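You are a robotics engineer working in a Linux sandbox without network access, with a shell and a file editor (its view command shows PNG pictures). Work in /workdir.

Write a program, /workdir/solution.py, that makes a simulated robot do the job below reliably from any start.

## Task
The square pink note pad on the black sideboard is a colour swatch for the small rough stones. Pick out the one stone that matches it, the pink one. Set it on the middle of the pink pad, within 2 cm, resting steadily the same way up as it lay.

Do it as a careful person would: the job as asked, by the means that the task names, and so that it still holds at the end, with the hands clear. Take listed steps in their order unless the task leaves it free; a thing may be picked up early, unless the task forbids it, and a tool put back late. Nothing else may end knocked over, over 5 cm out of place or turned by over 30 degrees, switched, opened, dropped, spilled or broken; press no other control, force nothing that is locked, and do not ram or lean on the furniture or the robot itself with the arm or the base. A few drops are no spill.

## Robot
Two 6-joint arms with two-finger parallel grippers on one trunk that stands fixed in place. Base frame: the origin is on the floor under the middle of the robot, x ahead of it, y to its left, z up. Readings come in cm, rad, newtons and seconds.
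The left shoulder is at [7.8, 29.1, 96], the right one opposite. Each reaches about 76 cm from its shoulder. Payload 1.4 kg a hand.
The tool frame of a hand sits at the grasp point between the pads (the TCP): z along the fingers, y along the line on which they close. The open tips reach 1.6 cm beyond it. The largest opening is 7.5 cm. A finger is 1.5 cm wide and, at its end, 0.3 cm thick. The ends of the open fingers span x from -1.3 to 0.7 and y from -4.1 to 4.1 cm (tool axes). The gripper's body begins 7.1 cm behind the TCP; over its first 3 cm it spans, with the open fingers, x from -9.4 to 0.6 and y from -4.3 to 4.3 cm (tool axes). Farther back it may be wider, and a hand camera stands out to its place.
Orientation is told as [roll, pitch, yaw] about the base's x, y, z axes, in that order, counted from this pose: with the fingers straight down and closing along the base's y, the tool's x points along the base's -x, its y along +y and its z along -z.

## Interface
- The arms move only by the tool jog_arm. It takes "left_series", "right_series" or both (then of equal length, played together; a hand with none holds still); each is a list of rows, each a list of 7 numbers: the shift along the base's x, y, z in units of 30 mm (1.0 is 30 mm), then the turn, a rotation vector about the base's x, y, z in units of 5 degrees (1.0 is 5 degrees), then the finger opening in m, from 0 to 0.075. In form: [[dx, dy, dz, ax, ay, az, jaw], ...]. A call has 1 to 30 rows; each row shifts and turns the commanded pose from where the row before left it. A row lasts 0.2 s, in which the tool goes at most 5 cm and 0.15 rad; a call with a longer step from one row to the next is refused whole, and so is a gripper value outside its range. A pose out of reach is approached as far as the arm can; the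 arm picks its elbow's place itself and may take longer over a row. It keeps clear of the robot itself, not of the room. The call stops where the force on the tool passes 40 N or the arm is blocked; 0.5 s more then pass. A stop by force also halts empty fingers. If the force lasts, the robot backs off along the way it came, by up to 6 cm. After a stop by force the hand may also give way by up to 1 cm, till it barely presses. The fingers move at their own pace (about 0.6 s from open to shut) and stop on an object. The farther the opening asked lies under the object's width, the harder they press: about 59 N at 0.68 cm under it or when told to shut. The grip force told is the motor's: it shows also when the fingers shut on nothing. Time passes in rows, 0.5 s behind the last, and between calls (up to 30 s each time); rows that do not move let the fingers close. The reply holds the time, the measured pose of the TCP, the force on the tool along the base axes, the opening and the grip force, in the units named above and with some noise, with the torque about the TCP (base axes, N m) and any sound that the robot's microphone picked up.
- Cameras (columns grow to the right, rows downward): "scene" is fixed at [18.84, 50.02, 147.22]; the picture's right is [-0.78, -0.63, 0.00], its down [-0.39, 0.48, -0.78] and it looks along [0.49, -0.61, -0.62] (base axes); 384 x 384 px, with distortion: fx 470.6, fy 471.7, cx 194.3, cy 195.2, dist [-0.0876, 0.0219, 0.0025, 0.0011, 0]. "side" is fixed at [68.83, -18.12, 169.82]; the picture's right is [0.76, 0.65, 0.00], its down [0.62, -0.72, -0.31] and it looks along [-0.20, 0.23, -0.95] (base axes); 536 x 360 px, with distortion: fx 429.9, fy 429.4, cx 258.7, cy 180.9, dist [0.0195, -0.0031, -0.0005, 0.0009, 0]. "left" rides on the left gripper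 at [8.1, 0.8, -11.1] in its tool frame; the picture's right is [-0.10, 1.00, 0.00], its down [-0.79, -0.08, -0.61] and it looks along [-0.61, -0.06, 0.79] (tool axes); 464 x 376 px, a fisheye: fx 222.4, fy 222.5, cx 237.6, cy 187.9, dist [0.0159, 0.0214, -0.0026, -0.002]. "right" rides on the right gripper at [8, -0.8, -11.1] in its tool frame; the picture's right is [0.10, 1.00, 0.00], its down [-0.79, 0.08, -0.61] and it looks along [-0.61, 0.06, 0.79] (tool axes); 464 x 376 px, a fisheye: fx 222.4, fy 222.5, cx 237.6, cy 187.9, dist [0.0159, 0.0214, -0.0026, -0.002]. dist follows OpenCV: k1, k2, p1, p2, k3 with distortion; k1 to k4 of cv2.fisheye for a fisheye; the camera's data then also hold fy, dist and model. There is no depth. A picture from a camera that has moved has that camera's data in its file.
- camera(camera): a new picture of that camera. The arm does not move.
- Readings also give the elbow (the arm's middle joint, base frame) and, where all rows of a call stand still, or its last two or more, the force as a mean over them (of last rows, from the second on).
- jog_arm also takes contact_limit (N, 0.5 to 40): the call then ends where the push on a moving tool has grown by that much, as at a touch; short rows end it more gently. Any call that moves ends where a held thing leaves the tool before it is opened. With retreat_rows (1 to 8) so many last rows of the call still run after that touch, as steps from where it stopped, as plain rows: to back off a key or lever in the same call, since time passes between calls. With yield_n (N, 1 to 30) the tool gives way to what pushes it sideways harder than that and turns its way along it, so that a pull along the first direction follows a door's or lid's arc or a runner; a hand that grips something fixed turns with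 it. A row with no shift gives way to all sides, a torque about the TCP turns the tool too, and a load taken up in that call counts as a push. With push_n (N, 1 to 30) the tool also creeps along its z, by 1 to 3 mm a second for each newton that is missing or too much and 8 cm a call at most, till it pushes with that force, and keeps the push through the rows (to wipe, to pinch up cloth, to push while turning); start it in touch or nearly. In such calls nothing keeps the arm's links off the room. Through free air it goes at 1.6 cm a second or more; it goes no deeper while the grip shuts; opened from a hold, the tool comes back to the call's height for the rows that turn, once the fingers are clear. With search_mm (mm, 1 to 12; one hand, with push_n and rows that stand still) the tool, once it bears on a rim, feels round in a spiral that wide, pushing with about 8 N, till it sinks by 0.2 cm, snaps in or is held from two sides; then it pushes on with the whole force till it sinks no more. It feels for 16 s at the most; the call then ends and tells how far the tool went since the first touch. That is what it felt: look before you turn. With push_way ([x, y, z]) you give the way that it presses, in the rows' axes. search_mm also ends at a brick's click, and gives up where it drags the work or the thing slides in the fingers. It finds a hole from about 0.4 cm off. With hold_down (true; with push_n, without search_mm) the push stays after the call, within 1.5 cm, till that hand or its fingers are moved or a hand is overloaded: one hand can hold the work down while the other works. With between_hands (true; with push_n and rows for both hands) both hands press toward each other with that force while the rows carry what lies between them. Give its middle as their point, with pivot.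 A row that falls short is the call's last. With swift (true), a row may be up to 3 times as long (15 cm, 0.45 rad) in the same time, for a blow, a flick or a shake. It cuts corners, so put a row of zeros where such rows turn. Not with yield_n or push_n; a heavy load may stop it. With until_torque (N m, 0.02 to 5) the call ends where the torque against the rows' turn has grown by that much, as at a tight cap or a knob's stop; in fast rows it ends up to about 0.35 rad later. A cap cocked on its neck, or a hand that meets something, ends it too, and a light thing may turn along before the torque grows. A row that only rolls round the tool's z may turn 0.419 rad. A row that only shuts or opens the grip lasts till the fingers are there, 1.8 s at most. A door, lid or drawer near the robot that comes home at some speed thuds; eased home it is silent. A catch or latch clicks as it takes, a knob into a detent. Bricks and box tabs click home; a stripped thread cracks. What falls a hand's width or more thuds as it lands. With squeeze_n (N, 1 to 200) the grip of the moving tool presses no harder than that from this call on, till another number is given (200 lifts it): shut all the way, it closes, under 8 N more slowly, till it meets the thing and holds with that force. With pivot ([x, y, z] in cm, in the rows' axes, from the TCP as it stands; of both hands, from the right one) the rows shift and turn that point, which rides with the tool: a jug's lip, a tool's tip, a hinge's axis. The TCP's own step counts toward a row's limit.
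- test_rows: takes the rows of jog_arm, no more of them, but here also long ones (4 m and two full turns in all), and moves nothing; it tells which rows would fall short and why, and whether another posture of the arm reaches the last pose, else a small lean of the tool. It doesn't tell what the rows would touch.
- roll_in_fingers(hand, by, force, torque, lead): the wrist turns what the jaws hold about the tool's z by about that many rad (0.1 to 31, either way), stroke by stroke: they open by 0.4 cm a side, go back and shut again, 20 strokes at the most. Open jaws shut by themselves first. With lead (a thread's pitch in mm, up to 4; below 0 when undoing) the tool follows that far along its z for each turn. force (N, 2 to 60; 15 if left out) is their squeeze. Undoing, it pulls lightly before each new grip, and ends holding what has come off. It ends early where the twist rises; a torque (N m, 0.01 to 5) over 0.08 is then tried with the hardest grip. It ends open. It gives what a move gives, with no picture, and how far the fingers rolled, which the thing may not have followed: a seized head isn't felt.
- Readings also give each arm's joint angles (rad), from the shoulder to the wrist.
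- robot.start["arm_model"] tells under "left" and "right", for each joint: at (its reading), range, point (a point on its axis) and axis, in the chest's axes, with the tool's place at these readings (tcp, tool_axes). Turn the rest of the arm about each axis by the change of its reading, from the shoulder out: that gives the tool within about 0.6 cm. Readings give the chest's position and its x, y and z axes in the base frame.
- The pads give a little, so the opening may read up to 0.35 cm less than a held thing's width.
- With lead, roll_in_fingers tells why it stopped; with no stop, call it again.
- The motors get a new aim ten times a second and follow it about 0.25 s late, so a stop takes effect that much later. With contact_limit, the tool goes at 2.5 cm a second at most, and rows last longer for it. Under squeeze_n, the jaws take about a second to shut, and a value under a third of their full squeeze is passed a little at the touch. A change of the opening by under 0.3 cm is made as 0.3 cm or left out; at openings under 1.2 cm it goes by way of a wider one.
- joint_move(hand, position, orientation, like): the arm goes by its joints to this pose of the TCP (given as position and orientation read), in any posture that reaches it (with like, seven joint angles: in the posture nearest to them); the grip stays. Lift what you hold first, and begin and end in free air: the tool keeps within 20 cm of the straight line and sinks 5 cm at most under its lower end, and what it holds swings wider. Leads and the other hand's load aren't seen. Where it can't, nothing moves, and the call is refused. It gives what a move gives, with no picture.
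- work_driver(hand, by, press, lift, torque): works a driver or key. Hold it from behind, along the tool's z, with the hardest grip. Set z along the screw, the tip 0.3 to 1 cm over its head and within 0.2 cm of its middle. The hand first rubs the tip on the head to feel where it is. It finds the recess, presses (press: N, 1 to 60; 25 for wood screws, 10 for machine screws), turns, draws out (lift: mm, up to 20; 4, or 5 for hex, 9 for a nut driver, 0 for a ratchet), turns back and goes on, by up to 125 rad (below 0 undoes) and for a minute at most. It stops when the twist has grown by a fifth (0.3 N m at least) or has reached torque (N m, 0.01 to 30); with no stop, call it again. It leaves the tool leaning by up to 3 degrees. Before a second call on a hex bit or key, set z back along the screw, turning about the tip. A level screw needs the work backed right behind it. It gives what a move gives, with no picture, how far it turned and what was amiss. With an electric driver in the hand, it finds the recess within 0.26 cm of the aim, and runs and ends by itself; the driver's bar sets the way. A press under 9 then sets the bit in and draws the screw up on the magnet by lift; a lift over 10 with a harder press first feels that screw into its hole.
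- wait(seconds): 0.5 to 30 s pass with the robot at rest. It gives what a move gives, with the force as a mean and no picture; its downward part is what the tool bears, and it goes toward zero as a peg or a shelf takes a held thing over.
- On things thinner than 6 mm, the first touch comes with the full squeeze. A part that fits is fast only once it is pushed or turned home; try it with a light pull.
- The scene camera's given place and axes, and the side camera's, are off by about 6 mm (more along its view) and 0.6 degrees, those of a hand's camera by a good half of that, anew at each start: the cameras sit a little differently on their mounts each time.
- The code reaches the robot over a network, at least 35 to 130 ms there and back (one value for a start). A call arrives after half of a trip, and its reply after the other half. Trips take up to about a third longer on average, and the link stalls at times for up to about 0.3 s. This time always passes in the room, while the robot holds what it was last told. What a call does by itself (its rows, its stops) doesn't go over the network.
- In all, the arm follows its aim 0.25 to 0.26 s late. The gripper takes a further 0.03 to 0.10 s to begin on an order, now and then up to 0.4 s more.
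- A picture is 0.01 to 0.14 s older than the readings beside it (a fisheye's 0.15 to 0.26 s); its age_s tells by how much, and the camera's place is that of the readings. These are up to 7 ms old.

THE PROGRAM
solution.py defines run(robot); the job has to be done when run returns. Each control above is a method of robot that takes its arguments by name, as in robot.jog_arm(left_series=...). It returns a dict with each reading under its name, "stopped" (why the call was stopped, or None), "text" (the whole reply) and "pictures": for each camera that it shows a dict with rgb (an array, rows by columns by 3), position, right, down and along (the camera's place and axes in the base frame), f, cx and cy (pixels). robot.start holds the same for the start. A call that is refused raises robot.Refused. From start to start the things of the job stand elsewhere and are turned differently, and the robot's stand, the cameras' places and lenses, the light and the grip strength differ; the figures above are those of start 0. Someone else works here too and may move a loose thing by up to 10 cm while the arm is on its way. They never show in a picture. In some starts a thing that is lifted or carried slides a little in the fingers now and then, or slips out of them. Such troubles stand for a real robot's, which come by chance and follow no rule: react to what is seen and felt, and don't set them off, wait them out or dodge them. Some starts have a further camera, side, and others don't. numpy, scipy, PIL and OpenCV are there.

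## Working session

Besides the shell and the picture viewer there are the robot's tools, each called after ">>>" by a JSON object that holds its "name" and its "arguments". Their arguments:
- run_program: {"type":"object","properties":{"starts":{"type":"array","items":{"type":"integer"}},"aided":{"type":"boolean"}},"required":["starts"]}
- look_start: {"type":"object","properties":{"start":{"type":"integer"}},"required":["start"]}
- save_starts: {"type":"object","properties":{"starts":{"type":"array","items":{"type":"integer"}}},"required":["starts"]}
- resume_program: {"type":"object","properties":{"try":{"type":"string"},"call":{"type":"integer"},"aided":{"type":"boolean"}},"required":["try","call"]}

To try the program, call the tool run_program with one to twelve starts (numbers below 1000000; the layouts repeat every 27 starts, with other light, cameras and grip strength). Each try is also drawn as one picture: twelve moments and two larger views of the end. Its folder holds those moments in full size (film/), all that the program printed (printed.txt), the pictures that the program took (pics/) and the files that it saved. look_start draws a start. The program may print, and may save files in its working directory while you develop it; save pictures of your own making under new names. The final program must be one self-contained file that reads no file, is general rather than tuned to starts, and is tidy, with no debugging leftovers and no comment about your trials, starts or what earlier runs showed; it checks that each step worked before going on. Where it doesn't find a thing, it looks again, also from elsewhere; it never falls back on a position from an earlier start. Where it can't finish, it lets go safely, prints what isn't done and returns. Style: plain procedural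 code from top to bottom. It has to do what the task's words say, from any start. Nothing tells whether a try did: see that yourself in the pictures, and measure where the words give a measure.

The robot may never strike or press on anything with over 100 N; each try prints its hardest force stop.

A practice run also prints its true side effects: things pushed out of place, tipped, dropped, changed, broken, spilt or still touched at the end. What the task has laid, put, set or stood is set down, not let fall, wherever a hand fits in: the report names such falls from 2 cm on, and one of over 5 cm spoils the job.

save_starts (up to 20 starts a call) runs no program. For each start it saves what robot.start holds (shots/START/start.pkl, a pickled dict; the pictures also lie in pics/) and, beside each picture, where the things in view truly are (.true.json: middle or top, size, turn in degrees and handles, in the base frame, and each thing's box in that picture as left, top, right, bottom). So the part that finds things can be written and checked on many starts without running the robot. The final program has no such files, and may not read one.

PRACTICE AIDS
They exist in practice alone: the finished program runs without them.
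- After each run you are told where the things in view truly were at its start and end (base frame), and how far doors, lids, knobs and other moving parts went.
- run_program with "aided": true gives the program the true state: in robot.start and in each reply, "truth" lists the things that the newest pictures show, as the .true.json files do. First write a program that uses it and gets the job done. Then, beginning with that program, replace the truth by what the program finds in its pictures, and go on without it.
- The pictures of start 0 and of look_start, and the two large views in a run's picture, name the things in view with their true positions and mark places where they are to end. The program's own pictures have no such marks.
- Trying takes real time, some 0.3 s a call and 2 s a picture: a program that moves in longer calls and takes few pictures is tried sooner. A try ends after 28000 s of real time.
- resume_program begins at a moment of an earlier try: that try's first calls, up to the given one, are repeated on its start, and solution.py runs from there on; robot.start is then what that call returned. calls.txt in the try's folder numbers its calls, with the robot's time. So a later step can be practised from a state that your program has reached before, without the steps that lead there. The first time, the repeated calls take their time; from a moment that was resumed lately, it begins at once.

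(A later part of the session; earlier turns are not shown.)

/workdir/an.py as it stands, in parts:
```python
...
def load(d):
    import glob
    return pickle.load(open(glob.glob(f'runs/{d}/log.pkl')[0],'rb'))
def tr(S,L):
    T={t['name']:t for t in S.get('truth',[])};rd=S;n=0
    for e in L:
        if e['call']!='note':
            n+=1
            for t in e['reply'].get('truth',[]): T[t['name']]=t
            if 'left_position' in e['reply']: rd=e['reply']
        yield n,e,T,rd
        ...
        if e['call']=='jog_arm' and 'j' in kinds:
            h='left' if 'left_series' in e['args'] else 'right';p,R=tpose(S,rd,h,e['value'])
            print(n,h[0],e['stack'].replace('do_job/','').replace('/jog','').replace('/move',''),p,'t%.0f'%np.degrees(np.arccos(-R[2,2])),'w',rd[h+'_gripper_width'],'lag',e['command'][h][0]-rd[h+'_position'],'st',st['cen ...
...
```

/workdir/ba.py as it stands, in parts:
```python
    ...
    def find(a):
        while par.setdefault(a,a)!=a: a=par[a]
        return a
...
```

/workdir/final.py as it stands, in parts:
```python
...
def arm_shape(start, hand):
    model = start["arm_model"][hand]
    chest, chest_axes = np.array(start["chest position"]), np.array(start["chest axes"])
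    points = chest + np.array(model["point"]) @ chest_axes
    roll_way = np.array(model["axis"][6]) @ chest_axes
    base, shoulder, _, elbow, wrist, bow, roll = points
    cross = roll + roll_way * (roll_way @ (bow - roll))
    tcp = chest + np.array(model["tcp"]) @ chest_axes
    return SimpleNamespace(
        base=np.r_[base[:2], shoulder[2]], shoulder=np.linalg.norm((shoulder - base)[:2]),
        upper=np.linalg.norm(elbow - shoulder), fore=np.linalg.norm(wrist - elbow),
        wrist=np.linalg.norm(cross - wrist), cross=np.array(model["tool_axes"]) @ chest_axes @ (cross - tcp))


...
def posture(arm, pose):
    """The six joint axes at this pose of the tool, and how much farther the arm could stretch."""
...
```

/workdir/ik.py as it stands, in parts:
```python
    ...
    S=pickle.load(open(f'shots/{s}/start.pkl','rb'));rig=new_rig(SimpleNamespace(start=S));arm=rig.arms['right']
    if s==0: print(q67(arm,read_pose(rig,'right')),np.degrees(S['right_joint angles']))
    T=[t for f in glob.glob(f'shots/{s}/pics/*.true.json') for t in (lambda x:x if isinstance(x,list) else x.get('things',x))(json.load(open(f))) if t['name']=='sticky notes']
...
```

```bash
cd /workdir && for d in runs/025*; do echo $d; cat $d/printed.txt; echo; done; python an.py 025_start11 njc | head -150 | cut -c1-190
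```

```text
runs/025_start11
UNSEEN stone -2 7; pick l 50 0.3; set -0.1; off 0.8
T0 like -0.16; pick r 50 -0.5; NO GRIP; off 2.2
T0 like -0.19; pick r 42 -0.7; NO GRIP; off 2.2
T0 like 0.84; pick r 34 -0.5; NO GRIP; off 2.0
T0 like 0.82; pick r 50 -0.6; NO GRIP; off 2.9
T0 like 0.77; pick r 42 -0.5; NO GRIP; off 4.7
T69 like 0.50; UNSEEN stone 8 12; UNSEEN stone 8 12; UNSEEN stone 8 12; MOVED stone [ 0.35 -5.58 -0.  ] t 475.6; UNSEEN stone 8 12; UNSEEN stone 8 12; UNSEEN stone 8 12; Not done: the stone cannot be made out well enough

runs/025_start45
pick l 50 -0.1; set -0.0; off 0.3
T0 like -0.14; pick r 50 -0.1; turn -0.3; off 2.6
T0 like -0.14; UNSEEN stone 0 8; UNSEEN stone 0 8; UNSEEN stone 0 8; UNSEEN stone 0 8; UNSEEN stone 0 8; UNSEEN stone 0 8; Not done: the stone cannot be made out well enough

runs/025_start46
pick l 50 -0.2; set -0.0; off 0.3
T0 like -0.13; pick r 50 -0.3; turn 0.6; UNSEEN pad 9 14; off 1.0
T87 like -0.53; pick r 50 -0.1; turn 0.2; off 2.3
T0 like 0.81; pick r 50 0.0; set -0.1; off 0.2

runs/025_start47
pick l 50 -0.1; set -0.1; off 0.1
T0 like -0.09; pick r 50 -0.3; turn -0.5; off 0.8
T76 like -0.50; pick r 50 -0.3; turn 0.6; off 1.8
T0 like 0.91; pick r 50 0.5; NO GRIP; off 2.3
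T0 like 0.89; pick r 42 1.0; NO GRIP; off 2.6
T0 like 0.90; pick r 34 0.1; set 0.0; off 0.3

runs/025_start48
pick l 50 -0.3; LOST; off 14.6
T172 like -0.57; pick r 50 0.3; turn 0.4; off 1.8
T0 like -0.04; pick r 50 -0.0; turn 0.9; off 1.9
UNSEEN stone -2 7; T0 like 0.75; pick r 50 -0.0; set 0.6; off 1.1

runs/025_start50
pick l 50 -0.2; LOST; off 24.9
UNSEEN stone -2 7; T0 like -0.34; UNSEEN stone 8 12; pick l 50 0.1; LOST; off 25.3
UNSEEN stone -2 7; T0 like -0.15; pick l 50 -0.0; set -0.1; off 1.2
T0 like -0.23; pick r 50 0.3; NO GRIP; off 0.6
T0 like -0.20; pick r 42 0.4; turn -0.6; off 3.1
T0 like 0.81; pick r 50 0.8; NO GRIP; off 2.5
T0 like 0.87; pick r 42 0.8; NO GRIP; off 1.9
T0 like 0.85; pick r 34 0.1; LOST; off 1.3
T0 like 0.87; 
runs/025_start51
UNSEEN stone -2 7; pick l 50 -0.0; LOST; off 25.4
T0 like -0.05; pick l 50 0.1; set -0.1; off 0.8
T0 like -0.15; pick r 50 0.1; turn -0.2; off 0.8
T87 like -0.49; pick r 50 0.0; turn 0.0; off 1.6
T59 like 0.43; pick r 50 0.1; turn -0.3; off 1.1
T0 like 0.82; 
runs/025_start52
pick l 50 -0.1; set -0.3; off 0.4
T0 like -0.18; pick r 50 -0.1; turn -0.7; off 3.3
T0 like -0.26; pick r 50 -0.0; turn -0.6; off 0.4
T118 like 0.55; pick r 50 -0.0; NO GRIP; off 1.7
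T118 like 0.54; pick r 42 0.3; NO GRIP; UNSEEN stone 15 17; UNSEEN stone 15 17; UNSEEN stone 15 17; UNSEEN stone 15 17; UNSEEN stone 15 17; UNSEEN stone 15 17; Not done: the stone cannot be made out well enough

0    scene ('pad', 6) dm 0.2 err [-1.4 -1.6  0.7] [7.4] dq [ 0.0 -0.0  0.0 -0.0  0.0 -0.0]
0    scene ('stone', 7) dm 0.0 err [-1.4 -1.9  0.5] [] dq [ 0.0 -0.0  0.0 -0.0  0.0  0.0]
1 r park [ 26.2 -30.0 101.7] t1 w 7.49 lag [-0.2 -0.0  0.1] st [66.4, 6.1, 83.5] 0  
2 l survey/measure [ 51.2  10.4 100.5] t29 w 6.0 lag [ 0.1 -0.2 -0.2] st [66.4, 6.1, 83.5] 0  
3 camera left do_job/survey/measure/take_view
3    left ('stone', 7) dm 0.5 err [-0.7 -1.3 -0.0] [] dq [-0.1  1.3 -0.6  1.0  0.2  0.2]
4 l survey/measure [ 54.5 -12.4  97.5] t50 w 6.0 lag [-0.1 -0.2 -0.7] st [66.4, 6.1, 83.5] 0  
5 camera left do_job/survey/measure/take_view
5    left ('pad', 6) dm 0.2 err [-0.9 -1.4  0.4] [7.3] dq [-0.0  1.2 -0.6  1.1  0.4  0.3]
6 l top_face/measure [57.3 -9.3 94.3] t44 w 3.0 lag [ 6.1  5.0 -2.9] st [66.4, 6.1, 83.5] 0  SHORT
7 camera left do_job/top_face/measure/take_view
7    left ('pad', 6) dm 0.9 err [-0.7 -1.4  0.2] [7.4] dq [-0.1  1.3 -0.7  1.2  0.1  0.7]
8 l top_face/measure/search [ 36.1   9.1 104.1] t44 w 3.0 lag [-0.5  0.2  0.4] st [66.4, 6.1, 83.5] 0  
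9 camera left do_job/top_face/measure/search/take_view
9    left ('stone', 7) dm 1.8 err [-0.8 -1.3 -0.0] [] dq [-0.2  0.6  0.2  1.1  0.1 -0.4]
10 l top_face/measure [62.3 -3.9 90.8] t40 w 3.0 lag [-0.0  0.2 -0.3] st [66.4, 6.1, 83.5] 0  
11 camera left do_job/top_face/measure/take_view
11    left ('stone', 7) dm 0.6 err [-0.7 -1.1  0.0] [] dq [-0.2  0.6  0.2  1.0 -0.2 -0.6]
12 l transfer/transfer/pick/measure [50.4 -5.5 95.2] t32 w 6.0 lag [-0.2  0.0  1.1] st [66.4, 6.1, 83.5] 0  
13 camera left do_job/transfer/transfer/pick/measure/take_view
13    left ('stone', 7) dm 0.5 err [-1.0 -1.1 -0.0] [] dq [-0.4  0.4  0.5  1.1 -0.3 -0.1]
14 l transfer/transfer/pick/measure [61.1 -4.1 91.2] t50 w 6.0 lag [-0.3  0.1 -0.6] st [66.4, 6.1, 83.5] 0  
15 camera left do_job/transfer/transfer/pick/measure/take_view
15    left ('pad', 6) dm 4.6 err [-0.8 -1.3 -0.4] [7.6] dq [-0.3  0.8  0.1  1.7 -0.4 -0.5]
15    left ('stone', 7) dm 1.0 err [-0.9 -0.8 -0.8] [] dq [-0.4  0.7 -0.1  2.2 -0.6 -0.7]
16 l transfer/transfer/pick/measure [65.8  5.3 90.0] t50 w 6.0 lag [-0.4  0.1 -0.7] st [66.4, 6.1, 83.5] 0  
17 camera left do_job/transfer/transfer/pick/measure/take_view
17    left ('pad', 6) dm 0.5 err [-0.9 -1.2 -0.3] [7.6] dq [-0.4  0.7 -0.1  2.2 -0.6 -0.7]
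17    left ('stone', 7) dm 0.1 err [-0.8 -0.7 -0.8] [] dq [-0.4  0.7 -0.1  2.1 -0.6 -0.7]
18 l transfer/transfer/pick/touch_down/settle [65.6  5.4 85.1] t52 w 4.51 lag [-0.3  0.1 -0.6] st [66.4, 6.1, 83.5] 0  
19 l transfer/transfer/pick/touch_down/settle [65.6  5.4 85.2] t52 w 4.51 lag [-0.3 -0.0  1.5] st [66.4, 6.1, 83.5] 0  
20 l transfer/transfer/pick/touch_down/settle [65.5  5.4 85.6] t52 w 4.51 lag [-0.3  0.0  1.2] st [66.4, 6.1, 83.5] 0  
21 l transfer/transfer/pick/touch_down [65.4  5.5 85.4] t52 w 4.51 lag [-0.2 -0.0  1.0] st [66.4, 6.1, 83.5] 0  
22 l transfer/transfer/pick/touch_down [65.2  5.5 85.2] t51 w 4.51 lag [-0.1 -0.0  0.7] st [66.4, 6.1, 83.5] 0  
23 l transfer/transfer/pick/touch_down [65.3  5.5 85.2] t52 w 4.51 lag [-0.3  0.0  0.3] st [66.4, 6.1, 83.5] 0  
24 l transfer/transfer/pick/touch_down [65.4  5.5 85.2] t52 w 4.51 lag [-0.4  0.0 -0.2] st [66.4, 6.1, 83.5] 0  
25 l transfer/transfer/pick/touch_down [65.3  5.5 85.0] t51 w 4.51 lag [-0.3  0.0 -0.4] st [66.4, 6.1, 83.5] 0  
26 l transfer/transfer/pick/touch_down [65.2  5.5 84.8] t51 w 4.51 lag [-0.4  0.1 -0.7] st [66.4, 6.1, 83.5] 0  
27 l transfer/transfer/pick/touch_down [65.1  5.6 84.1] t50 w 4.51 lag [-0.3  0.0 -0.4] st [66.4, 6.1, 83.5] 0  
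28 l transfer/transfer/pick/touch_down [65.1  5.6 84.0] t50 w 4.51 lag [-0.4  0.1 -0.7] st [66.4, 6.1, 83.5] 0  
29 l transfer/transfer/pick/touch_down [65.0  5.5 83.6] t50 w 4.51 lag [-0.4  0.1 -0.8] st [66.4, 6.1, 83.5] 0  
30 l transfer/transfer/pick/touch_down [65.2  5.5 83.6] t50 w 4.51 lag [-0.7  0.2 -1.2] st [66.4, 6.1, 83.5] 0  
31 l transfer/transfer/pick/touch_down [65.3  5.4 83.6] t51 w 4.51 lag [-0.9  0.3 -1.7] st [66.4, 6.1, 83.5] 0  
32 l transfer/transfer/pick/touch_down [65.4  5.4 83.6] t51 w 4.51 lag [-1.1  0.4 -2.1] st [66.4, 6.1, 83.5] 0  
33 l transfer/transfer/pick/touch_down [65.8  5.3 83.8] t51 w 4.51 lag [-0.3  0.1 -0.2] st [66.4, 6.1, 83.5] 0  
34 l transfer/transfer/pick/set_jaw [65.8  5.3 83.7] t51 w 2.78 lag [-0.3  0.1 -0.2] st [66.1, 5.8, 83.5] 0  
35 l transfer/transfer/deliver/rise/settle [66.5  5.1 87.1] t54 w 2.76 lag [-0.0 -0.1  2.1] st [66.8, 5.6, 86.6] 3  
36 l transfer/transfer/deliver/rise/settle [66.3  5.1 87.8] t54 w 2.76 lag [ 0.1 -0.2  2.3] st [66.6, 5.7, 87.3] 3  
37 l transfer/transfer/deliver/settle [63.7 -7.3 87.4] t52 w 2.76 lag [-0.4 -0.3 -0.1] st [63.8, -6.1, 86.7] 1  
38 l transfer/transfer/deliver/settle [63.3 -7.6 87.8] t52 w 2.76 lag [-0.2 -0.4  2.2] st [63.5, -6.4, 87.0] 1  
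39 camera left do_job/transfer/transfer/deliver/take_view
39    left ('pad', 6) dm 21.8 err [-1.3 -0.6 -0.2] [7.3] dq [-0.3  1.3 -0.8  2.5 -0.3 -0.8]
40 l transfer/transfer/deliver/touch_down/settle [ 61.0 -17.0  85.5] t63 w 2.66 lag [-0.3 -0.3  0.0] st [61.7, -15.9, 85.1] 9  
41 l transfer/transfer/deliver/touch_down/settle [ 61.1 -17.7  88.0] t65 w 2.66 lag [-0.4 -0.2  0.5] st [61.7, -16.4, 87.5] 10  
42 l transfer/transfer/deliver/touch_down/settle [ 60.6 -17.4  85.1] t63 w 2.66 lag [-0.1 -0.3  2.2] st [61.3, -16.2, 84.7] 9  
43 l transfer/transfer/deliver/touch_down/settle [ 60.9 -17.5  87.0] t64 w 2.66 lag [-0.2 -0.3  1.4] st [61.4, -16.3, 86.6] 10  
44 l transfer/transfer/deliver/touch_down [ 60.9 -17.5  87.0] t64 w 2.66 lag [-0.3 -0.3  1.0] st [61.4, -16.4, 86.6] 10  
45 l transfer/transfer/deliver/touch_down [ 60.9 -17.5  87.0] t64 w 2.66 lag [-0.3 -0.2  0.6] st [61.4, -16.4, 86.6] 10  
46 l transfer/transfer/deliver/touch_down [ 60.9 -17.5  87.1] t64 w 2.66 lag [-0.3 -0.2  0.1] st [61.4, -16.3, 86.7] 10  
47 l transfer/transfer/deliver/touch_down [ 60.8 -17.5  86.3] t64 w 2.66 lag [-0.3 -0.2  0.4] st [61.4, -16.3, 85.9] 9  
48 l transfer/transfer/deliver/touch_down [ 60.7 -17.5  86.0] t64 w 2.66 lag [-0.3 -0.2  0.2] st [61.4, -16.3, 85.7] 9  
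49 l transfer/transfer/deliver/touch_down [ 60.7 -17.4  85.7] t63 w 2.66 lag [-0.3 -0.2  0.1] st [61.3, -16.2, 85.4] 9  
50 l transfer/transfer/deliver/touch_down [ 60.7 -17.3  85.6] t63 w 2.66 lag [-0.3 -0.2 -0.2] st [61.2, -16.2, 85.2] 9  
51 l transfer/transfer/deliver/touch_down [ 60.6 -17.3  84.7] t62 w 2.66 lag [-0.2 -0.2  0.2] st [61.2, -16.2, 84.4] 8  
52 l transfer/transfer/deliver/touch_down [ 60.6 -17.3  84.5] t62 w 2.66 lag [-0.3 -0.2 -0.1] st [61.1, -16.1, 84.2] 8  
53 l transfer/transfer/deliver/touch_down [ 60.7 -17.4  84.5] t63 w 2.66 lag [-0.4 -0.0 -0.5] st [61.2, -16.2, 84.1] 8  
54 l transfer/transfer/deliver/touch_down [ 60.8 -17.6  84.4] t64 w 2.64 lag [-0.6  0.2 -0.8] st [61.4, -16.4, 84.1] 7  
55 l transfer/transfer/deliver/touch_down [ 60.8 -17.6  84.4] t63 w 2.64 lag [-0.6  0.2 -1.3] st [61.4, -16.4, 84.1] 7  
56 l transfer/transfer/deliver/touch_down [ 60.8 -17.6  84.3] t64 w 2.64 lag [-0.7  0.3 -1.7] st [61.5, -16.4, 84.1] 7  
57 l transfer/transfer/deliver/touch_down [ 60.9 -17.6  84.3] t64 w 2.64 lag [-0.8  0.4 -2.1] st [61.5, -16.4, 84.1] 6  
58 l transfer/transfer/deliver/touch_down [ 61.1 -17.6  84.4] t64 w 2.64 lag [-0.2 -0.1 -0.1] st [61.5, -16.5, 84.1] 6  
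59 l transfer/transfer/let_go/set_jaw [ 61.1 -17.6  84.4] t64 w 4.13 lag [-0.2 -0.1 -0.1] st [61.6, -16.4, 84.0] 0  
60 l transfer/transfer/let_go/rise/settle [ 61.8 -18.0  89.8] t68 w 4.13 lag [-0.1 -0.1  1.7] st [61.6, -16.4, 84.0] 0  
61 l transfer/transfer/let_go/rise/settle [ 61.8 -18.2  91.4] t69 w 4.13 lag [-0.3  0.0  0.6] st [61.6, -16.4, 84.0] 0  
62 l transfer/transfer/let_go/rise/settle [ 61.6 -17.9  89.4] t68 w 4.13 lag [-0.2 -0.1  1.8] st [61.6, -16.4, 84.0] 0  
63 l transfer/transfer/let_go/rise/settle [ 61.7 -18.1  91.8] t69 w 4.13 lag [-0.3 -0.0  0.2] st [61.6, -16.4, 84.0] 0  
64 l survey/measure [50.0 -8.0 99.7] t40 w 6.05 lag [-0.2  0.2  0.2] st [61.6, -16.4, 84.0] 0  
65 camera left do_job/survey/measure/take_view
65    left ('pad', 17) dm 0.6 err [-1.5 -0.6 -0.2] [7.3] dq [-0.2  1.2 -0.7  2.3 -0.4 -0.8]
65    left ('stone', 18) dm 0.0 err [-1.3 -0.8 -0.3] [] dq [-0.2  1.2 -0.7  2.3 -0.4 -0.8]
66 l survey/measure [ 54.1 -11.5  96.0] t47 w 6.05 lag [-0.0 -0.3 -0.1] st [61.6, -16.4, 84.0] 0  
67 camera left do_job/survey/measure/take_view
67    left ('pad', 17) dm 0.5 err [-1.5 -0.6 -0.2] [7.3] dq [-0.2  1.2 -0.7  2.3 -0.3 -0.8]
67    left ('stone', 18) dm 0.0 err [-1.4 -0.7 -0.3] [] dq [-0.2  1.2 -0.7  2.3 -0.3 -0.8]
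68 l park [51.3 -8.8 99.0] t47 w 6.05 lag [-0.3  0.1  0.8] st [61.6, -16.4, 84.0] 0  
69 l park [ 26.6  29.8 101.3] t1 w 6.05 lag [-0.6  0.2  0.4] st [61.6, -16.4, 84.0] 0  
70 r survey/measure [ 45.3 -20.9 100.2] t29 w 6.0 lag [0.4 0.3 0.0] st [61.6, -16.4, 84.0] 0  
71 camera right do_job/survey/measure/take_view
71    right ('pad', 17) dm 1.6 err [-1.5 -0.6 -0.2] [7.3] dq [ 0.1 -1.7  0.8 -1.2  0.1 -0.5]
71    right ('stone', 18) dm 0.8 err [-1.4 -0.5 -0.1] [] dq [ 0.1 -1.8  1.0 -1.3  0.1 -0.5]
72 r survey/measure [ 51.7 -19.6  96.3] t35 w 6.0 lag [ 0.3  0.0 -0.2] st [61.6, -16.4, 84.0] 0  
73 camera right do_job/survey/measure/take_view
73    right ('pad', 17) dm 7.5 err [-1.3 -0.7 -0.2] [7.3] dq [ 0.6 -0.9  0.9 -2.2  0.9  0.4]
73    right ('stone', 18) dm 1.0 err [-1.3 -0.6 -0.1] [] dq [ 0.7 -0.9  1.0 -2.4  0.9  0.4]
74 r top_face/measure [59.6 -9.1 90.2] t39 w 3.0 lag [ 0.2  0.2 -0.2] st [61.6, -16.4, 84.0] 0  
75 camera right do_job/top_face/measure/take_view
75    right ('pad', 17) dm 3.7 err [-1.1 -0.6 -0.2] [7.3] dq [ 0.9 -1.4  1.6 -2.7  1.3  1.1]
75    right ('stone', 18) dm 1.1 err [-1.3 -0.6 -0.1] [] dq [ 0.9 -1.3  1.4 -2.6  1.3  1.1]
76 r transfer/transfer/pick/measure [47.9 -6.3 96.2] t30 w 6.0 lag [-0.2 -0.2  0.4] st [61.6, -16.4, 84.0] 0  
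77 camera right do_job/transfer/transfer/pick/measure/take_view
77    right ('stone', 18) dm 0.4 err [-1.3 -0.6 -0.1] [] dq [ 0.9 -1.2  1.4 -2.6  1.3  1.2]
78 r transfer/transfer/pick/measure [57.4 -8.4 91.7] t49 w 6.0 lag [ 0.2 -0.3 -0.6] st [61.6, -16.4, 84.0] 0  
79 camera right do_job/transfer/transfer/pick/measure/take_view
79    right ('stone', 18) dm 0.8 err [-1.2 -0.6 -0.1] [] dq [ 0.7 -1.3  1.6 -2.7  0.9  0.8]
80 r transfer/transfer/pick/measure [ 60.2 -16.7  91.3] t50 w 6.0 lag [ 0.1 -0.3 -0.7] st [61.6, -16.4, 84.0] 0  
81 camera right do_job/transfer/transfer/pick/measure/take_view
81    right ('stone', 18) dm 0.2 err [-1.2 -0.6 -0.1] [] dq [ 0.7 -1.3  1.6 -2.8  0.9  0.7]
82 r transfer/transfer/pick/touch_down/settle [ 60.1 -16.8  86.6] t52 w 6.0 lag [-0.0 -0.2 -0.8] st [61.6, -16.4, 84.0] 0  
83 r transfer/transfer/pick/touch_down [ 60.0 -16.9  86.0] t51 w 6.0 lag [-0.0 -0.1 -0.7] st [61.6, -16.4, 84.0] 0  
84 r transfer/transfer/pick/touch_down [ 59.9 -16.9  85.5] t51 w 6.0 lag [ 0.0 -0.2 -0.6] st [61.6, -16.4, 84.0] 0  
85 r transfer/transfer/pick/touch_down [ 59.9 -16.9  85.1] t51 w 6.0 lag [-0.0 -0.2 -0.6] st [61.6, -16.4, 84.0] 0  
86 r transfer/transfer/pick/touch_down [ 59.7 -17.0  84.5] t50 w 6.0 lag [ 0.0 -0.1 -0.5] st [61.6, -16.4, 84.0] 0  
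87 r transfer/transfer/pick/touch_down [ 59.7 -16.9  84.2] t49 w 6.0 lag [-0.1 -0.2 -0.7] st [61.6, -16.4, 84.0] 0  
88 r transfer/transfer/pick/touch_down [ 59.8 -17.0  84.1] t50 w 6.0 lag [-0.3 -0.2 -1.0] st [61.6, -16.4, 84.0] 0  
89 r transfer/transfer/pick/touch_down [ 60.0 -16.9  84.1] t50 w 6.0 lag [-0.6 -0.3 -1.4] st [61.6, -16.4, 84.0] 0  
90 r transfer/transfer/pick/touch_down [ 60.1 -16.8  84.0] t50 w 6.0 lag [-0.8 -0.4 -1.8] st [61.6, -16.4, 84.0] 0  
91 r transfer/transfer/pick/touch_down [ 60.4 -16.9  84.0] t51 w 6.0 lag [-1.2 -0.4 -2.2] st [61.6, -16.4, 84.0] 0  
92 r transfer/transfer/pick/touch_down [ 60.4 -16.7  84.1] t51 w 6.0 lag [-0.1 -0.1 -0.1] st [61.6, -16.4, 84.0] 0  
93 r transfer/transfer/pick/set_jaw [ 60.4 -16.6  84.2] t51 w 0.0 lag [-0.1 -0.3 -0.1] st [63.2, -16.7, 84.0] 0  
94 r transfer/transfer/let_go/set_jaw [ 60.4 -16.6  84.2] t51 w 4.01 lag [-0.1 -0.2 -0.1] st [63.2, -16.7, 84.0] 0  
95 r transfer/transfer/let_go/rise/settle [ 61.3 -16.4  90.1] t57 w 4.01 lag [0.2 0.1 0.9] st [63.2, -16.7, 84.0] 0  
96 r survey/measure [ 45.7 -20.4 100.9] t30 w 6.0 lag [ 0.0 -0.0  0.4] st [63.2, -16.7, 84.0] 0  
97 camera right do_job/survey/measure/take_view
97    right ('pad', 27) dm 12.2 err [-2.0  0.1 -0.2] [7.3] dq [ 1.2 -1.3  1.7 -2.7  0.5  0.5]
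97    right ('stone', 28) dm 0.0 err [-1.4  0.2 -0.3] [] dq [ 1.2 -1.3  1.7 -2.7  0.5  0.5]
98 r survey/measure [ 52.7 -20.2  96.3] t35 w 6.0 lag [ 0.3 -0.2 -0.2] st [63.2, -16.7, 84.0] 0  
99 camera right do_job/survey/measure/take_view
99    right ('pad', 27) dm 7.4 err [-1.7  0.1 -0.1] [7.2] dq [ 1.4 -1.1  1.7 -3.1  0.8  0.2]
99    right ('stone', 28) dm 0.3 err [-1.2  0.2 -0.3] [] dq [ 1.4 -1.1  1.7 -3.1  0.8  0.2]
100 r top_face/measure [61.2 -8.5 90.2] t39 w 3.0 lag [ 0.2  0.4 -0.3] st [63.2, -16.7, 84.0] 0  
101 camera right do_job/top_face/measure/take_view
101    right ('pad', 27) dm 4.9 err [-1.5  0.1 -0.1] [7.2] dq [ 1.5 -1.3  2.2 -3.4  1.0  0.3]
101    right ('stone', 28) dm 1.0 err [-1.9 -0.0  0.2] [] dq [ 1.5 -1.3  2.2 -3.4  1.0  0.3]
102 r transfer/transfer/pick/measure [48.7 -5.7 96.5] t30 w 6.0 lag [-0.1 -0.2  0.4] st [63.2, -16.7, 84.0] 0  
103 camera right do_job/transfer/transfer/pick/measure/take_view
103    right ('stone', 28) dm 0.3 err [-1.8  0.0  0.1] [] dq [ 1.5 -1.4  2.2 -3.3  1.0  0.3]
104 r transfer/transfer/pick/measure [58.1 -8.1 91.5] t40 w 6.0 lag [ 0.5 -0.1 -0.2] st [63.2, -16.7, 84.0] 0  
105 camera right do_job/transfer/transfer/pick/measure/take_view
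105    right ('stone', 28) dm 0.6 err [-1.8  0.1  0.1] [] dq [ 1.4 -1.4  2.2 -3.4  0.9  0.2]
106 r transfer/transfer/pick/measure [ 61.1 -16.5  91.5] t41 w 6.0 lag [ 0.2 -0.1 -0.7] st [63.2, -16.7, 84.0] 0  
107 camera right do_job/transfer/transfer/pick/measure/take_view
107    right ('stone', 28) dm 0.7 err [-1.8  0.1  0.2] [] dq [ 1.5 -1.3  2.1 -3.4  0.9  0.1]
108 r transfer/transfer/pick/touch_down/settle [ 61.2 -16.5  86.6] t44 w 6.0 lag [-0.1 -0.2 -0.6] st [63.2, -16.7, 84.0] 0  
109 r transfer/transfer/pick/touch_down [ 61.1 -16.5  86.3] t44 w 6.0 lag [-0.1 -0.1 -0.7] st [63.2, -16.7, 84.0] 0  
110 r transfer/transfer/pick/touch_down [ 61.0 -16.6  86.0] t43 w 6.0 lag [-0.1 -0.1 -0.8] st [63.2, -16.7, 84.0] 0  
111 r transfer/transfer/pick/touch_down [ 60.9 -16.7  85.2] t42 w 6.0 lag [-0.0 -0.0 -0.5] st [63.2, -16.7, 84.0] 0  
112 r transfer/transfer/pick/touch_down [ 60.9 -16.7  85.0] t42 w 6.0 lag [-0.1 -0.1 -0.8] st [63.2, -16.7, 84.0] 0  
113 r transfer/transfer/pick/touch_down [ 60.7 -16.7  84.3] t41 w 6.0 lag [ 0.0 -0.1 -0.5] st [63.2, -16.7, 84.0] 0  
114 r transfer/transfer/pick/touch_down [ 60.7 -16.7  84.2] t41 w 6.0 lag [-0.1 -0.1 -0.8] st [63.2, -16.7, 84.0] 0  
115 r transfer/transfer/pick/touch_down [ 60.7 -16.7  84.1] t41 w 6.0 lag [-0.2 -0.1 -1.2] st [63.2, -16.7, 84.0] 0  Traceback (most recent call last):
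  File "/workdir/an.py", line 27, in <module>
    print(n,h[0],e['stack'].replace('do_job/','').replace('/jog','').replace('/move',''),p,'t%.0f'%np.degrees(np.arccos(-R[2,2])),'w',rd[h+'_gripper_width'],'lag',e['command'][h][0]-rd[h+'_position'],'st',st['centre'],st['tilt'],(rd['stopped'] or '')[:60],'SHORT' if 'out of reach' in rd['text'] else '')
    ~~~~~^^^^^^^^^^^^^^^^^^^^^^^^^^^^^^^^^^^^^^^^^^^^^^^^^^^^^^^^^^^^^^^^^^^^^^^^^^^^^^^^^^^^^^^^^^^^^^^^^^^^^^^^^^^^^^^^^^^^^^^^^^^^^^^^^^^^^^^^^^^^^^^^^^^^^^^^^^^^^^^^^^^^^^^^^^^^^^^^^^^^^^^^^^^^^^^^^^^^^^^^^^^^^^^^^^^^^^^^^^^^^^^^^^^^^^^^^^^^^^^^^^^^^^^^^^^^^^^^^^^^^^^^^^^^^^^^^^^^^^^^^^^^^^^^^^^^^^^
BrokenPipeError: [Errno 32] Broken pipe
```

```bash
cd /workdir && cat > t_short.py <<'E'
from an import *
import glob
for f in sorted(glob.glob('runs/'+sys.argv[1])):
    d=f[5:];S,L=load(d)
    for n,e,T,rd in tr(S,L):
        if e['call']=='jog_arm' and ('out of reach' in rd['text'] or rd['stopped']):
            h='left' if 'left_series' in e['args'] else 'right'
            t=rd['text'];i=t.find('out of reach')
            print(d,n,e['stack'][7:50],np.degrees(rd[h+'_joint angles']),(rd['stopped'] or '')[:80],'|',t[:260].replace('\n',' ') if i>=0 else '')
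E
python t_short.py '025*'
```

```text
025_start11 6 top_face/measure/move/jog [ 39.4  65.9   0.0  19.3  48.7  89.2 -36.0]  | clock: 15.2 left_position: [57.59, -9.39, 95.55] left_orientation: [0.54, -0.628, -1.503] left_force: [-5.5, 4.2, 0.6] left_ft_torque: [-0.03, -0.1, 0.02] left_gripper_width: 3.0 left_gripper_force: 0.0 left_joint angles: [0.688, 1.15, 0.0, 0.337, 0.85, 1.557,
025_start11 230 ve/jog [ 0.3 -5.9  0.0 98.4 87.6 88.1  1.3]  | clock: 510.4 left_position: [27.26, 29.83, 101.3] left_orientation: [-0.011, -0.035, -0.01] left_force: [2.6, -0.4, 0.9] left_ft_torque: [-0.01, 0.0, 0.01] left_gripper_width: 6.05 left_gripper_force: 0.0 left_joint angles: [0.002, -0.084, 0.0, 1.768, 1.422, 1
025_start45 80 transfer/transfer/deliver/touch_down/settle [ 30.6  71.9   0.0  18.2  62.0 102.7 -54.9]  | clock: 155.8 left_position: [26.04, 30.02, 102.04] left_orientation: [0.001, 0.004, -0.012] left_force: [2.8, -0.1, 1.1] left_ft_torque: [-0.06, -0.04, 0.09] left_gripper_width: 5.98 left_gripper_force: 0.0 left_joint angles: [0.003, -0.091, 0.0, 1.752, 1.485,
025_start46 74 transfer/transfer/deliver/touch_down/settle [ 26.2  73.4   0.0  21.4  68.9 107.8 -75.1]  | clock: 143.7 left_position: [25.68, 29.8, 102.09] left_orientation: [-0.004, 0.058, -0.021] left_force: [2.5, -1.2, 1.1] left_ft_torque: [0.02, -0.03, 0.04] left_gripper_width: 5.95 left_gripper_force: 0.0 left_joint angles: [0.01, -0.059, 0.0, 1.731, 1.525, 1
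025_start46 75 transfer/transfer/deliver/touch_down/settle [ 27.4  77.0   0.0  16.0  73.3 112.4 -85.5]  | clock: 145.4 left_position: [25.68, 29.8, 102.09] left_orientation: [-0.004, 0.058, -0.021] left_force: [2.3, -1.3, 1.4] left_ft_torque: [-0.06, 0.0, 0.04] left_gripper_width: 5.95 left_gripper_force: 0.1 left_joint angles: [0.01, -0.059, 0.0, 1.731, 1.525, 1.
025_start46 92 survey/measure/move/jog [ 30.8  70.1   0.0  19.4  79.2 124.5 -84.7]  | clock: 172.2 left_position: [25.68, 29.8, 102.09] left_orientation: [-0.004, 0.058, -0.021] left_force: [3.7, -1.0, 2.2] left_ft_torque: [-0.01, -0.03, 0.02] left_gripper_width: 5.95 left_gripper_force: 0.1 left_joint angles: [0.01, -0.059, 0.0, 1.731, 1.525, 
025_start46 94 survey/measure/move/jog [ 30.6  69.5   0.0  18.4  80.2 122.8 -80.9]  | clock: 174.4 left_position: [25.68, 29.8, 102.09] left_orientation: [-0.004, 0.058, -0.021] left_force: [3.9, -0.5, 1.6] left_ft_torque: [-0.02, -0.02, 0.04] left_gripper_width: 5.95 left_gripper_force: 0.1 left_joint angles: [0.01, -0.059, 0.0, 1.731, 1.525, 
025_start46 123 transfer/transfer/deliver/touch_down/settle [ 25.2  72.4   0.0  18.5  68.9 104.6 -64.9]  | clock: 239.2 left_position: [25.67, 29.81, 102.09] left_orientation: [-0.004, 0.058, -0.021] left_force: [3.0, -0.8, 1.7] left_ft_torque: [-0.02, -0.03, 0.06] left_gripper_width: 5.95 left_gripper_force: 0.1 left_joint angles: [0.01, -0.059, 0.0, 1.731, 1.525,
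025_start46 124 transfer/transfer/deliver/touch_down/settle [ 26.0  74.5   0.0  17.5  70.0 106.1 -68.3]  | clock: 240.7 left_position: [25.67, 29.8, 102.09] left_orientation: [-0.004, 0.058, -0.021] left_force: [1.8, -0.4, 1.8] left_ft_torque: [-0.03, -0.02, 0.05] left_gripper_width: 5.95 left_gripper_force: 0.1 left_joint angles: [0.01, -0.059, 0.0, 1.731, 1.525, 
025_start46 125 transfer/transfer/deliver/touch_down/settle [ 27.1  75.0   0.0  19.9  69.6 109.3 -74.0]  | clock: 242.3 left_position: [25.67, 29.81, 102.09] left_orientation: [-0.004, 0.058, -0.021] left_force: [3.1, -1.0, 0.9] left_ft_torque: [0.03, -0.03, 0.07] left_gripper_width: 5.95 left_gripper_force: 0.1 left_joint angles: [0.01, -0.059, 0.0, 1.731, 1.525, 
025_start46 126 transfer/transfer/deliver/touch_down/settle [ 27.7  76.3   0.0  17.6  71.5 111.1 -77.4]  | clock: 243.7 left_position: [25.67, 29.81, 102.09] left_orientation: [-0.004, 0.058, -0.021] left_force: [2.4, -0.5, 1.4] left_ft_torque: [0.0, -0.01, 0.04] left_gripper_width: 5.95 left_gripper_force: 0.0 left_joint angles: [0.01, -0.059, 0.0, 1.731, 1.525, 1
025_start46 137 transfer/transfer/let_go/rise/settle/move/j [ 28.5  72.2   0.0  17.3  70.9 115.4 -79.5]  | clock: 259.3 left_position: [25.67, 29.81, 102.09] left_orientation: [-0.004, 0.058, -0.021] left_force: [2.6, -1.6, 0.8] left_ft_torque: [-0.03, -0.01, -0.01] left_gripper_width: 5.95 left_gripper_force: 0.0 left_joint angles: [0.01, -0.059, 0.0, 1.731, 1.525
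025_start46 138 transfer/transfer/let_go/rise/settle/move/j [ 28.9  71.3   0.0  16.4  71.7 115.3 -79.3]  | clock: 260.2 left_position: [25.67, 29.81, 102.09] left_orientation: [-0.004, 0.058, -0.021] left_force: [3.0, -0.8, 0.9] left_ft_torque: [-0.03, -0.02, 0.04] left_gripper_width: 5.95 left_gripper_force: 0.1 left_joint angles: [0.01, -0.059, 0.0, 1.731, 1.525,
025_start47 81 transfer/transfer/deliver/touch_down/settle [ 28.7  71.9   0.0  19.1  61.4  99.5 -52.0]  | clock: 151.3 left_position: [26.36, 29.66, 101.8] left_orientation: [-0.014, -0.014, -0.028] left_force: [0.7, 0.8, -0.3] left_ft_torque: [-0.03, -0.04, -0.01] left_gripper_width: 6.03 left_gripper_force: 0.1 left_joint angles: [0.01, -0.096, 0.0, 1.763, 1.461
025_start47 82 transfer/transfer/deliver/touch_down/settle [ 29.6  73.1   0.0  20.4  62.4 101.7 -57.4]  | clock: 153.1 left_position: [26.36, 29.65, 101.8] left_orientation: [-0.014, -0.014, -0.028] left_force: [0.5, 0.1, 0.1] left_ft_torque: [0.01, -0.03, 0.01] left_gripper_width: 6.03 left_gripper_force: 0.1 left_joint angles: [0.01, -0.096, 0.0, 1.763, 1.461, 1
025_start47 83 transfer/transfer/deliver/touch_down/settle [ 30.1  75.5   0.0  14.4  66.9 103.2 -60.7]  | clock: 154.6 left_position: [26.36, 29.66, 101.8] left_orientation: [-0.014, -0.014, -0.028] left_force: [0.7, 0.3, -0.3] left_ft_torque: [-0.05, -0.02, 0.0] left_gripper_width: 6.03 left_gripper_force: 0.0 left_joint angles: [0.01, -0.096, 0.0, 1.763, 1.461, 
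025_start47 84 transfer/transfer/deliver/touch_down/settle [ 30.6  74.3   0.0  15.6  66.7 104.5 -63.7]  | clock: 156.0 left_position: [26.36, 29.65, 101.8] left_orientation: [-0.014, -0.014, -0.028] left_force: [1.0, -0.4, 0.0] left_ft_torque: [-0.03, -0.04, 0.01] left_gripper_width: 6.03 left_gripper_force: 0.1 left_joint angles: [0.01, -0.096, 0.0, 1.763, 1.461,
025_start47 98 transfer/transfer/let_go/rise/settle/move/j [ 31.0  72.4   0.0  14.6  66.8 106.7 -64.8]  | clock: 175.8 left_position: [26.36, 29.66, 101.8] left_orientation: [-0.014, -0.014, -0.028] left_force: [0.8, -0.3, -0.9] left_ft_torque: [-0.02, -0.04, 0.0] left_gripper_width: 6.03 left_gripper_force: 0.1 left_joint angles: [0.01, -0.096, 0.0, 1.763, 1.461,
025_start47 99 transfer/transfer/let_go/rise/settle/move/j [ 31.0  71.9   0.0  15.7  66.3 106.6 -64.8]  | clock: 176.7 left_position: [26.36, 29.65, 101.8] left_orientation: [-0.014, -0.014, -0.028] left_force: [0.9, 0.1, 0.4] left_ft_torque: [-0.04, -0.02, 0.04] left_gripper_width: 6.03 left_gripper_force: 0.1 left_joint angles: [0.01, -0.096, 0.0, 1.763, 1.461, 
025_start47 100 transfer/transfer/let_go/rise/settle/move/j [ 31.0  72.2   0.0  14.8  67.1 106.6 -64.8]  | clock: 177.7 left_position: [26.36, 29.65, 101.8] left_orientation: [-0.014, -0.014, -0.028] left_force: [0.9, 0.0, 0.3] left_ft_torque: [-0.01, -0.02, -0.02] left_gripper_width: 6.03 left_gripper_force: 0.0 left_joint angles: [0.01, -0.096, 0.0, 1.763, 1.461,
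025_start47 128 transfer/transfer/deliver/touch_down/settle [ 28.4  72.4   0.0  16.3  62.8  99.4 -49.8]  | clock: 238.7 left_position: [26.36, 29.65, 101.8] left_orientation: [-0.014, -0.014, -0.028] left_force: [0.4, -0.3, -0.2] left_ft_torque: [-0.03, -0.06, 0.0] left_gripper_width: 6.03 left_gripper_force: 0.1 left_joint angles: [0.01, -0.096, 0.0, 1.763, 1.461,
025_start47 129 transfer/transfer/deliver/touch_down/settle [ 29.3  72.5   0.0  19.2  62.7 101.7 -55.0]  | clock: 240.5 left_position: [26.36, 29.66, 101.8] left_orientation: [-0.014, -0.014, -0.028] left_force: [0.3, 0.2, -0.3] left_ft_torque: [-0.03, -0.02, -0.01] left_gripper_width: 6.03 left_gripper_force: 0.2 left_joint angles: [0.01, -0.096, 0.0, 1.763, 1.461
025_start47 130 transfer/transfer/deliver/touch_down/settle [ 30.8  73.4   0.0  21.6  63.3 105.4 -63.5]  | clock: 242.5 left_position: [26.36, 29.65, 101.8] left_orientation: [-0.014, -0.014, -0.028] left_force: [1.9, -0.9, 0.6] left_ft_torque: [-0.03, -0.04, -0.01] left_gripper_width: 6.03 left_gripper_force: 0.0 left_joint angles: [0.01, -0.096, 0.0, 1.763, 1.461
025_start47 131 transfer/transfer/deliver/touch_down/settle [ 31.2  74.5   0.0  19.8  65.1 106.6 -65.9]  | clock: 243.8 left_position: [26.36, 29.65, 101.8] left_orientation: [-0.014, -0.014, -0.028] left_force: [1.3, -0.4, 0.3] left_ft_torque: [-0.03, -0.06, -0.03] left_gripper_width: 6.03 left_gripper_force: 0.1 left_joint angles: [0.01, -0.096, 0.0, 1.763, 1.461
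025_start47 197 transfer/transfer/pick/set_jaw/jog [21.7 51.3  0.0 66.6 17.6 93.8  1.9] stopped in row 4 (right hand): the held thing left the tool; the commanded pose  | 
025_start48 26 transfer/transfer/deliver/settle/move/jog [38.3 56.8  0.0 57.1 12.9 91.4  1.0] stopped in row 16 (left hand): the held thing left the tool; the commanded pose  | 
025_start50 25 transfer/transfer/deliver/rise/settle/move/ [22.5 56.7  0.0 58.9 10.5 92.0 -2.7] stopped in row 6 (left hand): the held thing left the tool; the commanded pose i | 
025_start50 33 top_face/measure/move/jog [ 39.9  68.2   0.0  16.7  53.5  91.4 -38.6]  | clock: 64.7 left_position: [56.85, -8.48, 93.78] left_orientation: [0.52, -0.532, -1.506] left_force: [-2.9, 0.6, -0.3] left_ft_torque: [-0.03, -0.01, 0.05] left_gripper_width: 2.97 left_gripper_force: 0.0 left_joint angles: [0.696, 1.19, 0.0, 0.291, 0.934, 1.
025_start50 39 transfer/transfer/pick/measure/move/jog [ 37.4  68.8   0.0  16.0  59.5  96.0 -55.7]  | clock: 80.7 left_position: [58.65, -3.53, 93.16] left_orientation: [0.58, -0.262, -1.668] left_force: [2.3, -0.4, -0.8] left_ft_torque: [0.02, 0.0, -0.03] left_gripper_width: 5.99 left_gripper_force: 0.0 left_joint angles: [0.653, 1.201, 0.0, 0.279, 1.038, 1.6
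025_start50 64 transfer/transfer/deliver/rise/settle/move/ [21.7 59.9  0.0 53.5 13.1 89.6 -2.6] stopped in row 4 (left hand): the held thing left the tool; the commanded pose i | 
025_start50 72 top_face/measure/move/jog [ 40.6  66.3   0.0  17.5  53.3  91.3 -25.7]  | clock: 138.3 left_position: [55.53, -9.5, 94.96] left_orientation: [0.401, -0.651, -1.286] left_force: [-2.0, 1.4, 0.8] left_ft_torque: [-0.02, -0.04, 0.07] left_gripper_width: 3.02 left_gripper_force: 0.0 left_joint angles: [0.709, 1.157, 0.0, 0.305, 0.93, 1.
025_start50 297 transfer/transfer/deliver/rise/settle/move/ [12.0 38.7  0.0 76.3 21.5 89.1  4.5] stopped in row 2 (right hand): the held thing left the tool; the commanded pose  | 
025_start51 6 top_face/measure/move/jog [ 40.0  69.5   0.0  16.9  48.9  90.0 -26.3]  | clock: 14.7 left_position: [56.97, -10.26, 92.94] left_orientation: [0.415, -0.682, -1.307] left_force: [-4.0, 2.0, 0.1] left_ft_torque: [-0.11, -0.06, 0.01] left_gripper_width: 2.99 left_gripper_force: 0.1 left_joint angles: [0.698, 1.213, 0.0, 0.295, 0.853, 
025_start51 37 transfer/transfer/deliver/rise/settle/move/ [22.1 62.6  0.0 52.4 10.8 91.7 -2.0] stopped in row 3 (left hand): the held thing left the tool; the commanded pose i | 
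```

```bash
cd /workdir && cat > t_short.py <<'E'
from an import *
import glob
for f in sorted(glob.glob('runs/'+sys.argv[1])):
    d=f[5:];S,L=load(d);prev=None
    for n,e,T,rd in tr(S,L):
        if e['call']=='jog_arm':
            h='left' if 'left_series' in e['args'] else 'right'
            if 'out of reach' in rd['text']:
                t=rd['text'];i=t.find('out of reach');arm=arm_shape(S,h)
                print(d,n,e['stack'][7:50][-28:],'rows',len(e['args'][h+'_series']),'endslack %.1f'%posture(arm,e['command'][h]).slack,'|',t[max(0,i-60):i+100].replace('\n',' ') if len(sys.argv)>2 else '')
print(np.degrees(S['arm_model']['left']['range']))
E
python t_short.py '025_start11' v;python t_short.py '025_start4[56]' v | head -5
```

```text
025_start11 6 top_face/measure/move/jog rows 30 endslack 1.5 | 1.557, -0.628] left_elbow: [26.11, 13.41, 106.82] left hand out of reach, approached as far as the arm can: row 12 (row 12: the arm is stretched; short by 0.4 c
025_start11 230 ve/jog rows 19 endslack 13.3 | , 1.538, 0.023] right_elbow: [5.3, -30.0, 122.3] right hand out of reach, approached as far as the arm can: row 16 (row 16: joint 4 at its end (1 is at the shou
[[-148.0  173.0]
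 [ -88.0  118.0]
 [   0.0    0.0]
 [   2.0  175.0]
 [ -88.0   88.0]
 [   2.0  178.0]
 [-118.0  118.0]]
025_start45 80 er/deliver/touch_down/settle rows 30 endslack 0.5 | 792, -0.958] right_elbow: [29.32, -16.2, 104.21] right hand out of reach, approached as far as the arm can: row 15 (row 15: the arm can't take that pose from th
025_start46 74 er/deliver/touch_down/settle rows 30 endslack 1.0 | 81, -1.311] right_elbow: [30.49, -17.91, 103.49] right hand out of reach, approached as far as the arm can: row 18 (row 18: the arm can't take that pose from th
025_start46 75 er/deliver/touch_down/settle rows 16 endslack 0.5 | 962, -1.492] right_elbow: [30.58, -17.18, 101.9] right hand out of reach, approached as far as the arm can: row 6 (row 6: the arm can't take that pose from this
025_start46 92 survey/measure/move/jog rows 30 endslack 6.8 | 173, -1.478] right_elbow: [28.97, -16.3, 105.02] right hand out of reach, approached as far as the arm can: row 9 (row 9: the arm can't take that pose from this
025_start46 94 survey/measure/move/jog rows 30 endslack 7.2 | 143, -1.412] right_elbow: [29.0, -16.41, 105.21] right hand out of reach, approached as far as the arm can: row 4 (row 4: the arm can't take that pose from this
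```

```bash
cd /workdir && cat > t_sh2.py <<'E'
from an import *
for d,ns in (('025_start11',(6,230)),('025_start45',(80,)),('025_start46',(74,92,94,137))):
    S,L=load(d)
    for n,e,T,rd in tr(S,L):
        if e['call']=='jog_arm' and n in ns:
            t=rd['text'];i=t.find('out of reach');print(d,n,t[i:i+420].replace('\n',' '));print()
E
python t_sh2.py; cat ik.py | head -40
```

```text
025_start11 6 out of reach, approached as far as the arm can: row 12 (row 12: the arm is stretched; short by 0.4 cm and 0.052 rad) right_position: [26.25, -29.99, 101.66] right_orientation: [-0.009, 0.005, -0.002] right_force: [2.4, 1.5, 0.7] right_ft_torque: [-0.06, -0.03, -0.05] right_gripper_width: 7.49 right_gripper_force: 0.1 right_joint angles: [0.005, -0.084, 0.0, 1.761, 1.471, 1.58, 0.009] right_elbow: [5.8, -30.0, 122.32]

025_start11 230 out of reach, approached as far as the arm can: row 16 (row 16: joint 4 at its end (1 is at the shoulder); short by 0.5 cm and 0.017 rad) right joints allow a turn about the tool's z of: [0.873, -0.873] chest position: [-0.01, 0.01, 96.01] chest axes: [[1.0, 0.0, 0.0], [0.0, 1.0, 0.0], [0.0, 0.0, 1.0]]

025_start45 80 out of reach, approached as far as the arm can: row 15 (row 15: the arm can't take that pose from this posture; short by 0.1 cm and 0.07 rad) right joints allow a turn about the tool's z of: [0.0, -1.047] chest position: [0.01, 0.02, 96.01] chest axes: [[1.0, 0.0, 0.0], [0.0, 1.0, 0.0], [0.0, 0.0, 1.0]]

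025_start46 74 out of reach, approached as far as the arm can: row 18 (row 18: the arm can't take that pose from this posture; short by 0.3 cm and 0.122 rad) right joints allow a turn about the tool's z of: [0.0, 0.0] chest position: [0.0, -0.01, 96.01] chest axes: [[1.0, 0.0, 0.0], [0.0, 1.0, 0.0], [0.0, 0.0, 1.0]]

025_start46 92 out of reach, approached as far as the arm can: row 9 (row 9: the arm can't take that pose from this posture; short by 0.3 cm and 0.052 rad) right joints allow a turn about the tool's z of: [0.0, 0.0] chest position: [0.0, -0.01, 96.01] chest axes: [[1.0, 0.0, 0.0], [0.0, 1.0, 0.0], [0.0, 0.0, 1.0]]

025_start46 94 out of reach, approached as far as the arm can: row 4 (row 4: the arm can't take that pose from this posture; short by 0.9 cm and 0.035 rad) right joints allow a turn about the tool's z of: [0.0, -0.524] chest position: [0.0, -0.01, 96.01] chest axes: [[1.0, 0.0, 0.0], [0.0, 1.0, 0.0], [0.0, 0.0, 1.0]]

025_start46 137 out of reach, approached as far as the arm can: row 2 (row 2: the arm can't take that pose from this posture; short by 1.2 cm and 0.017 rad) right joints allow a turn about the tool's z of: [0.0, -0.524] chest position: [0.0, -0.01, 96.01] chest axes: [[1.0, 0.0, 0.0], [0.0, 1.0, 0.0], [0.0, 0.0, 1.0]]

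from an import *
import json,glob
def q67(arm,pose):
    j=posture(arm,pose);R=pose[1];b=j.ways[4];side=j.ways[1]
    return j.slack,np.degrees(np.arcsin(R[:,2]@side)),np.degrees(np.arctan2(b@R[:,1],-(b@R[:,0]) if 0 else b@R[:,0]))
if __name__=='__main__':
  seen=[]
  for s in range(27):
    S=pickle.load(open(f'shots/{s}/start.pkl','rb'));rig=new_rig(SimpleNamespace(start=S));arm=rig.arms['right']
    if s==0: print(q67(arm,read_pose(rig,'right')),np.degrees(S['right_joint angles']))
    T=[t for f in glob.glob(f'shots/{s}/pics/*.true.json') for t in (lambda x:x if isinstance(x,list) else x.get('things',x))(json.load(open(f))) if t['name']=='sticky notes']
    c=np.array(T[0]['centre'])+[0,0,2.3];h=heading_to(rig,'right',c)
    seen.append((np.linalg.norm((c-arm.base)[:2]),s,c,[np.round(q67(arm,(c,tool_axes(h+f,t))),1) for f,t in((110,-35),(115,-38),(120,-38))]))
  for x in sorted(seen,key=lambda x:x[0])[::2]: print('%.1f'%x[0],x[1],x[2],*x[3])
```

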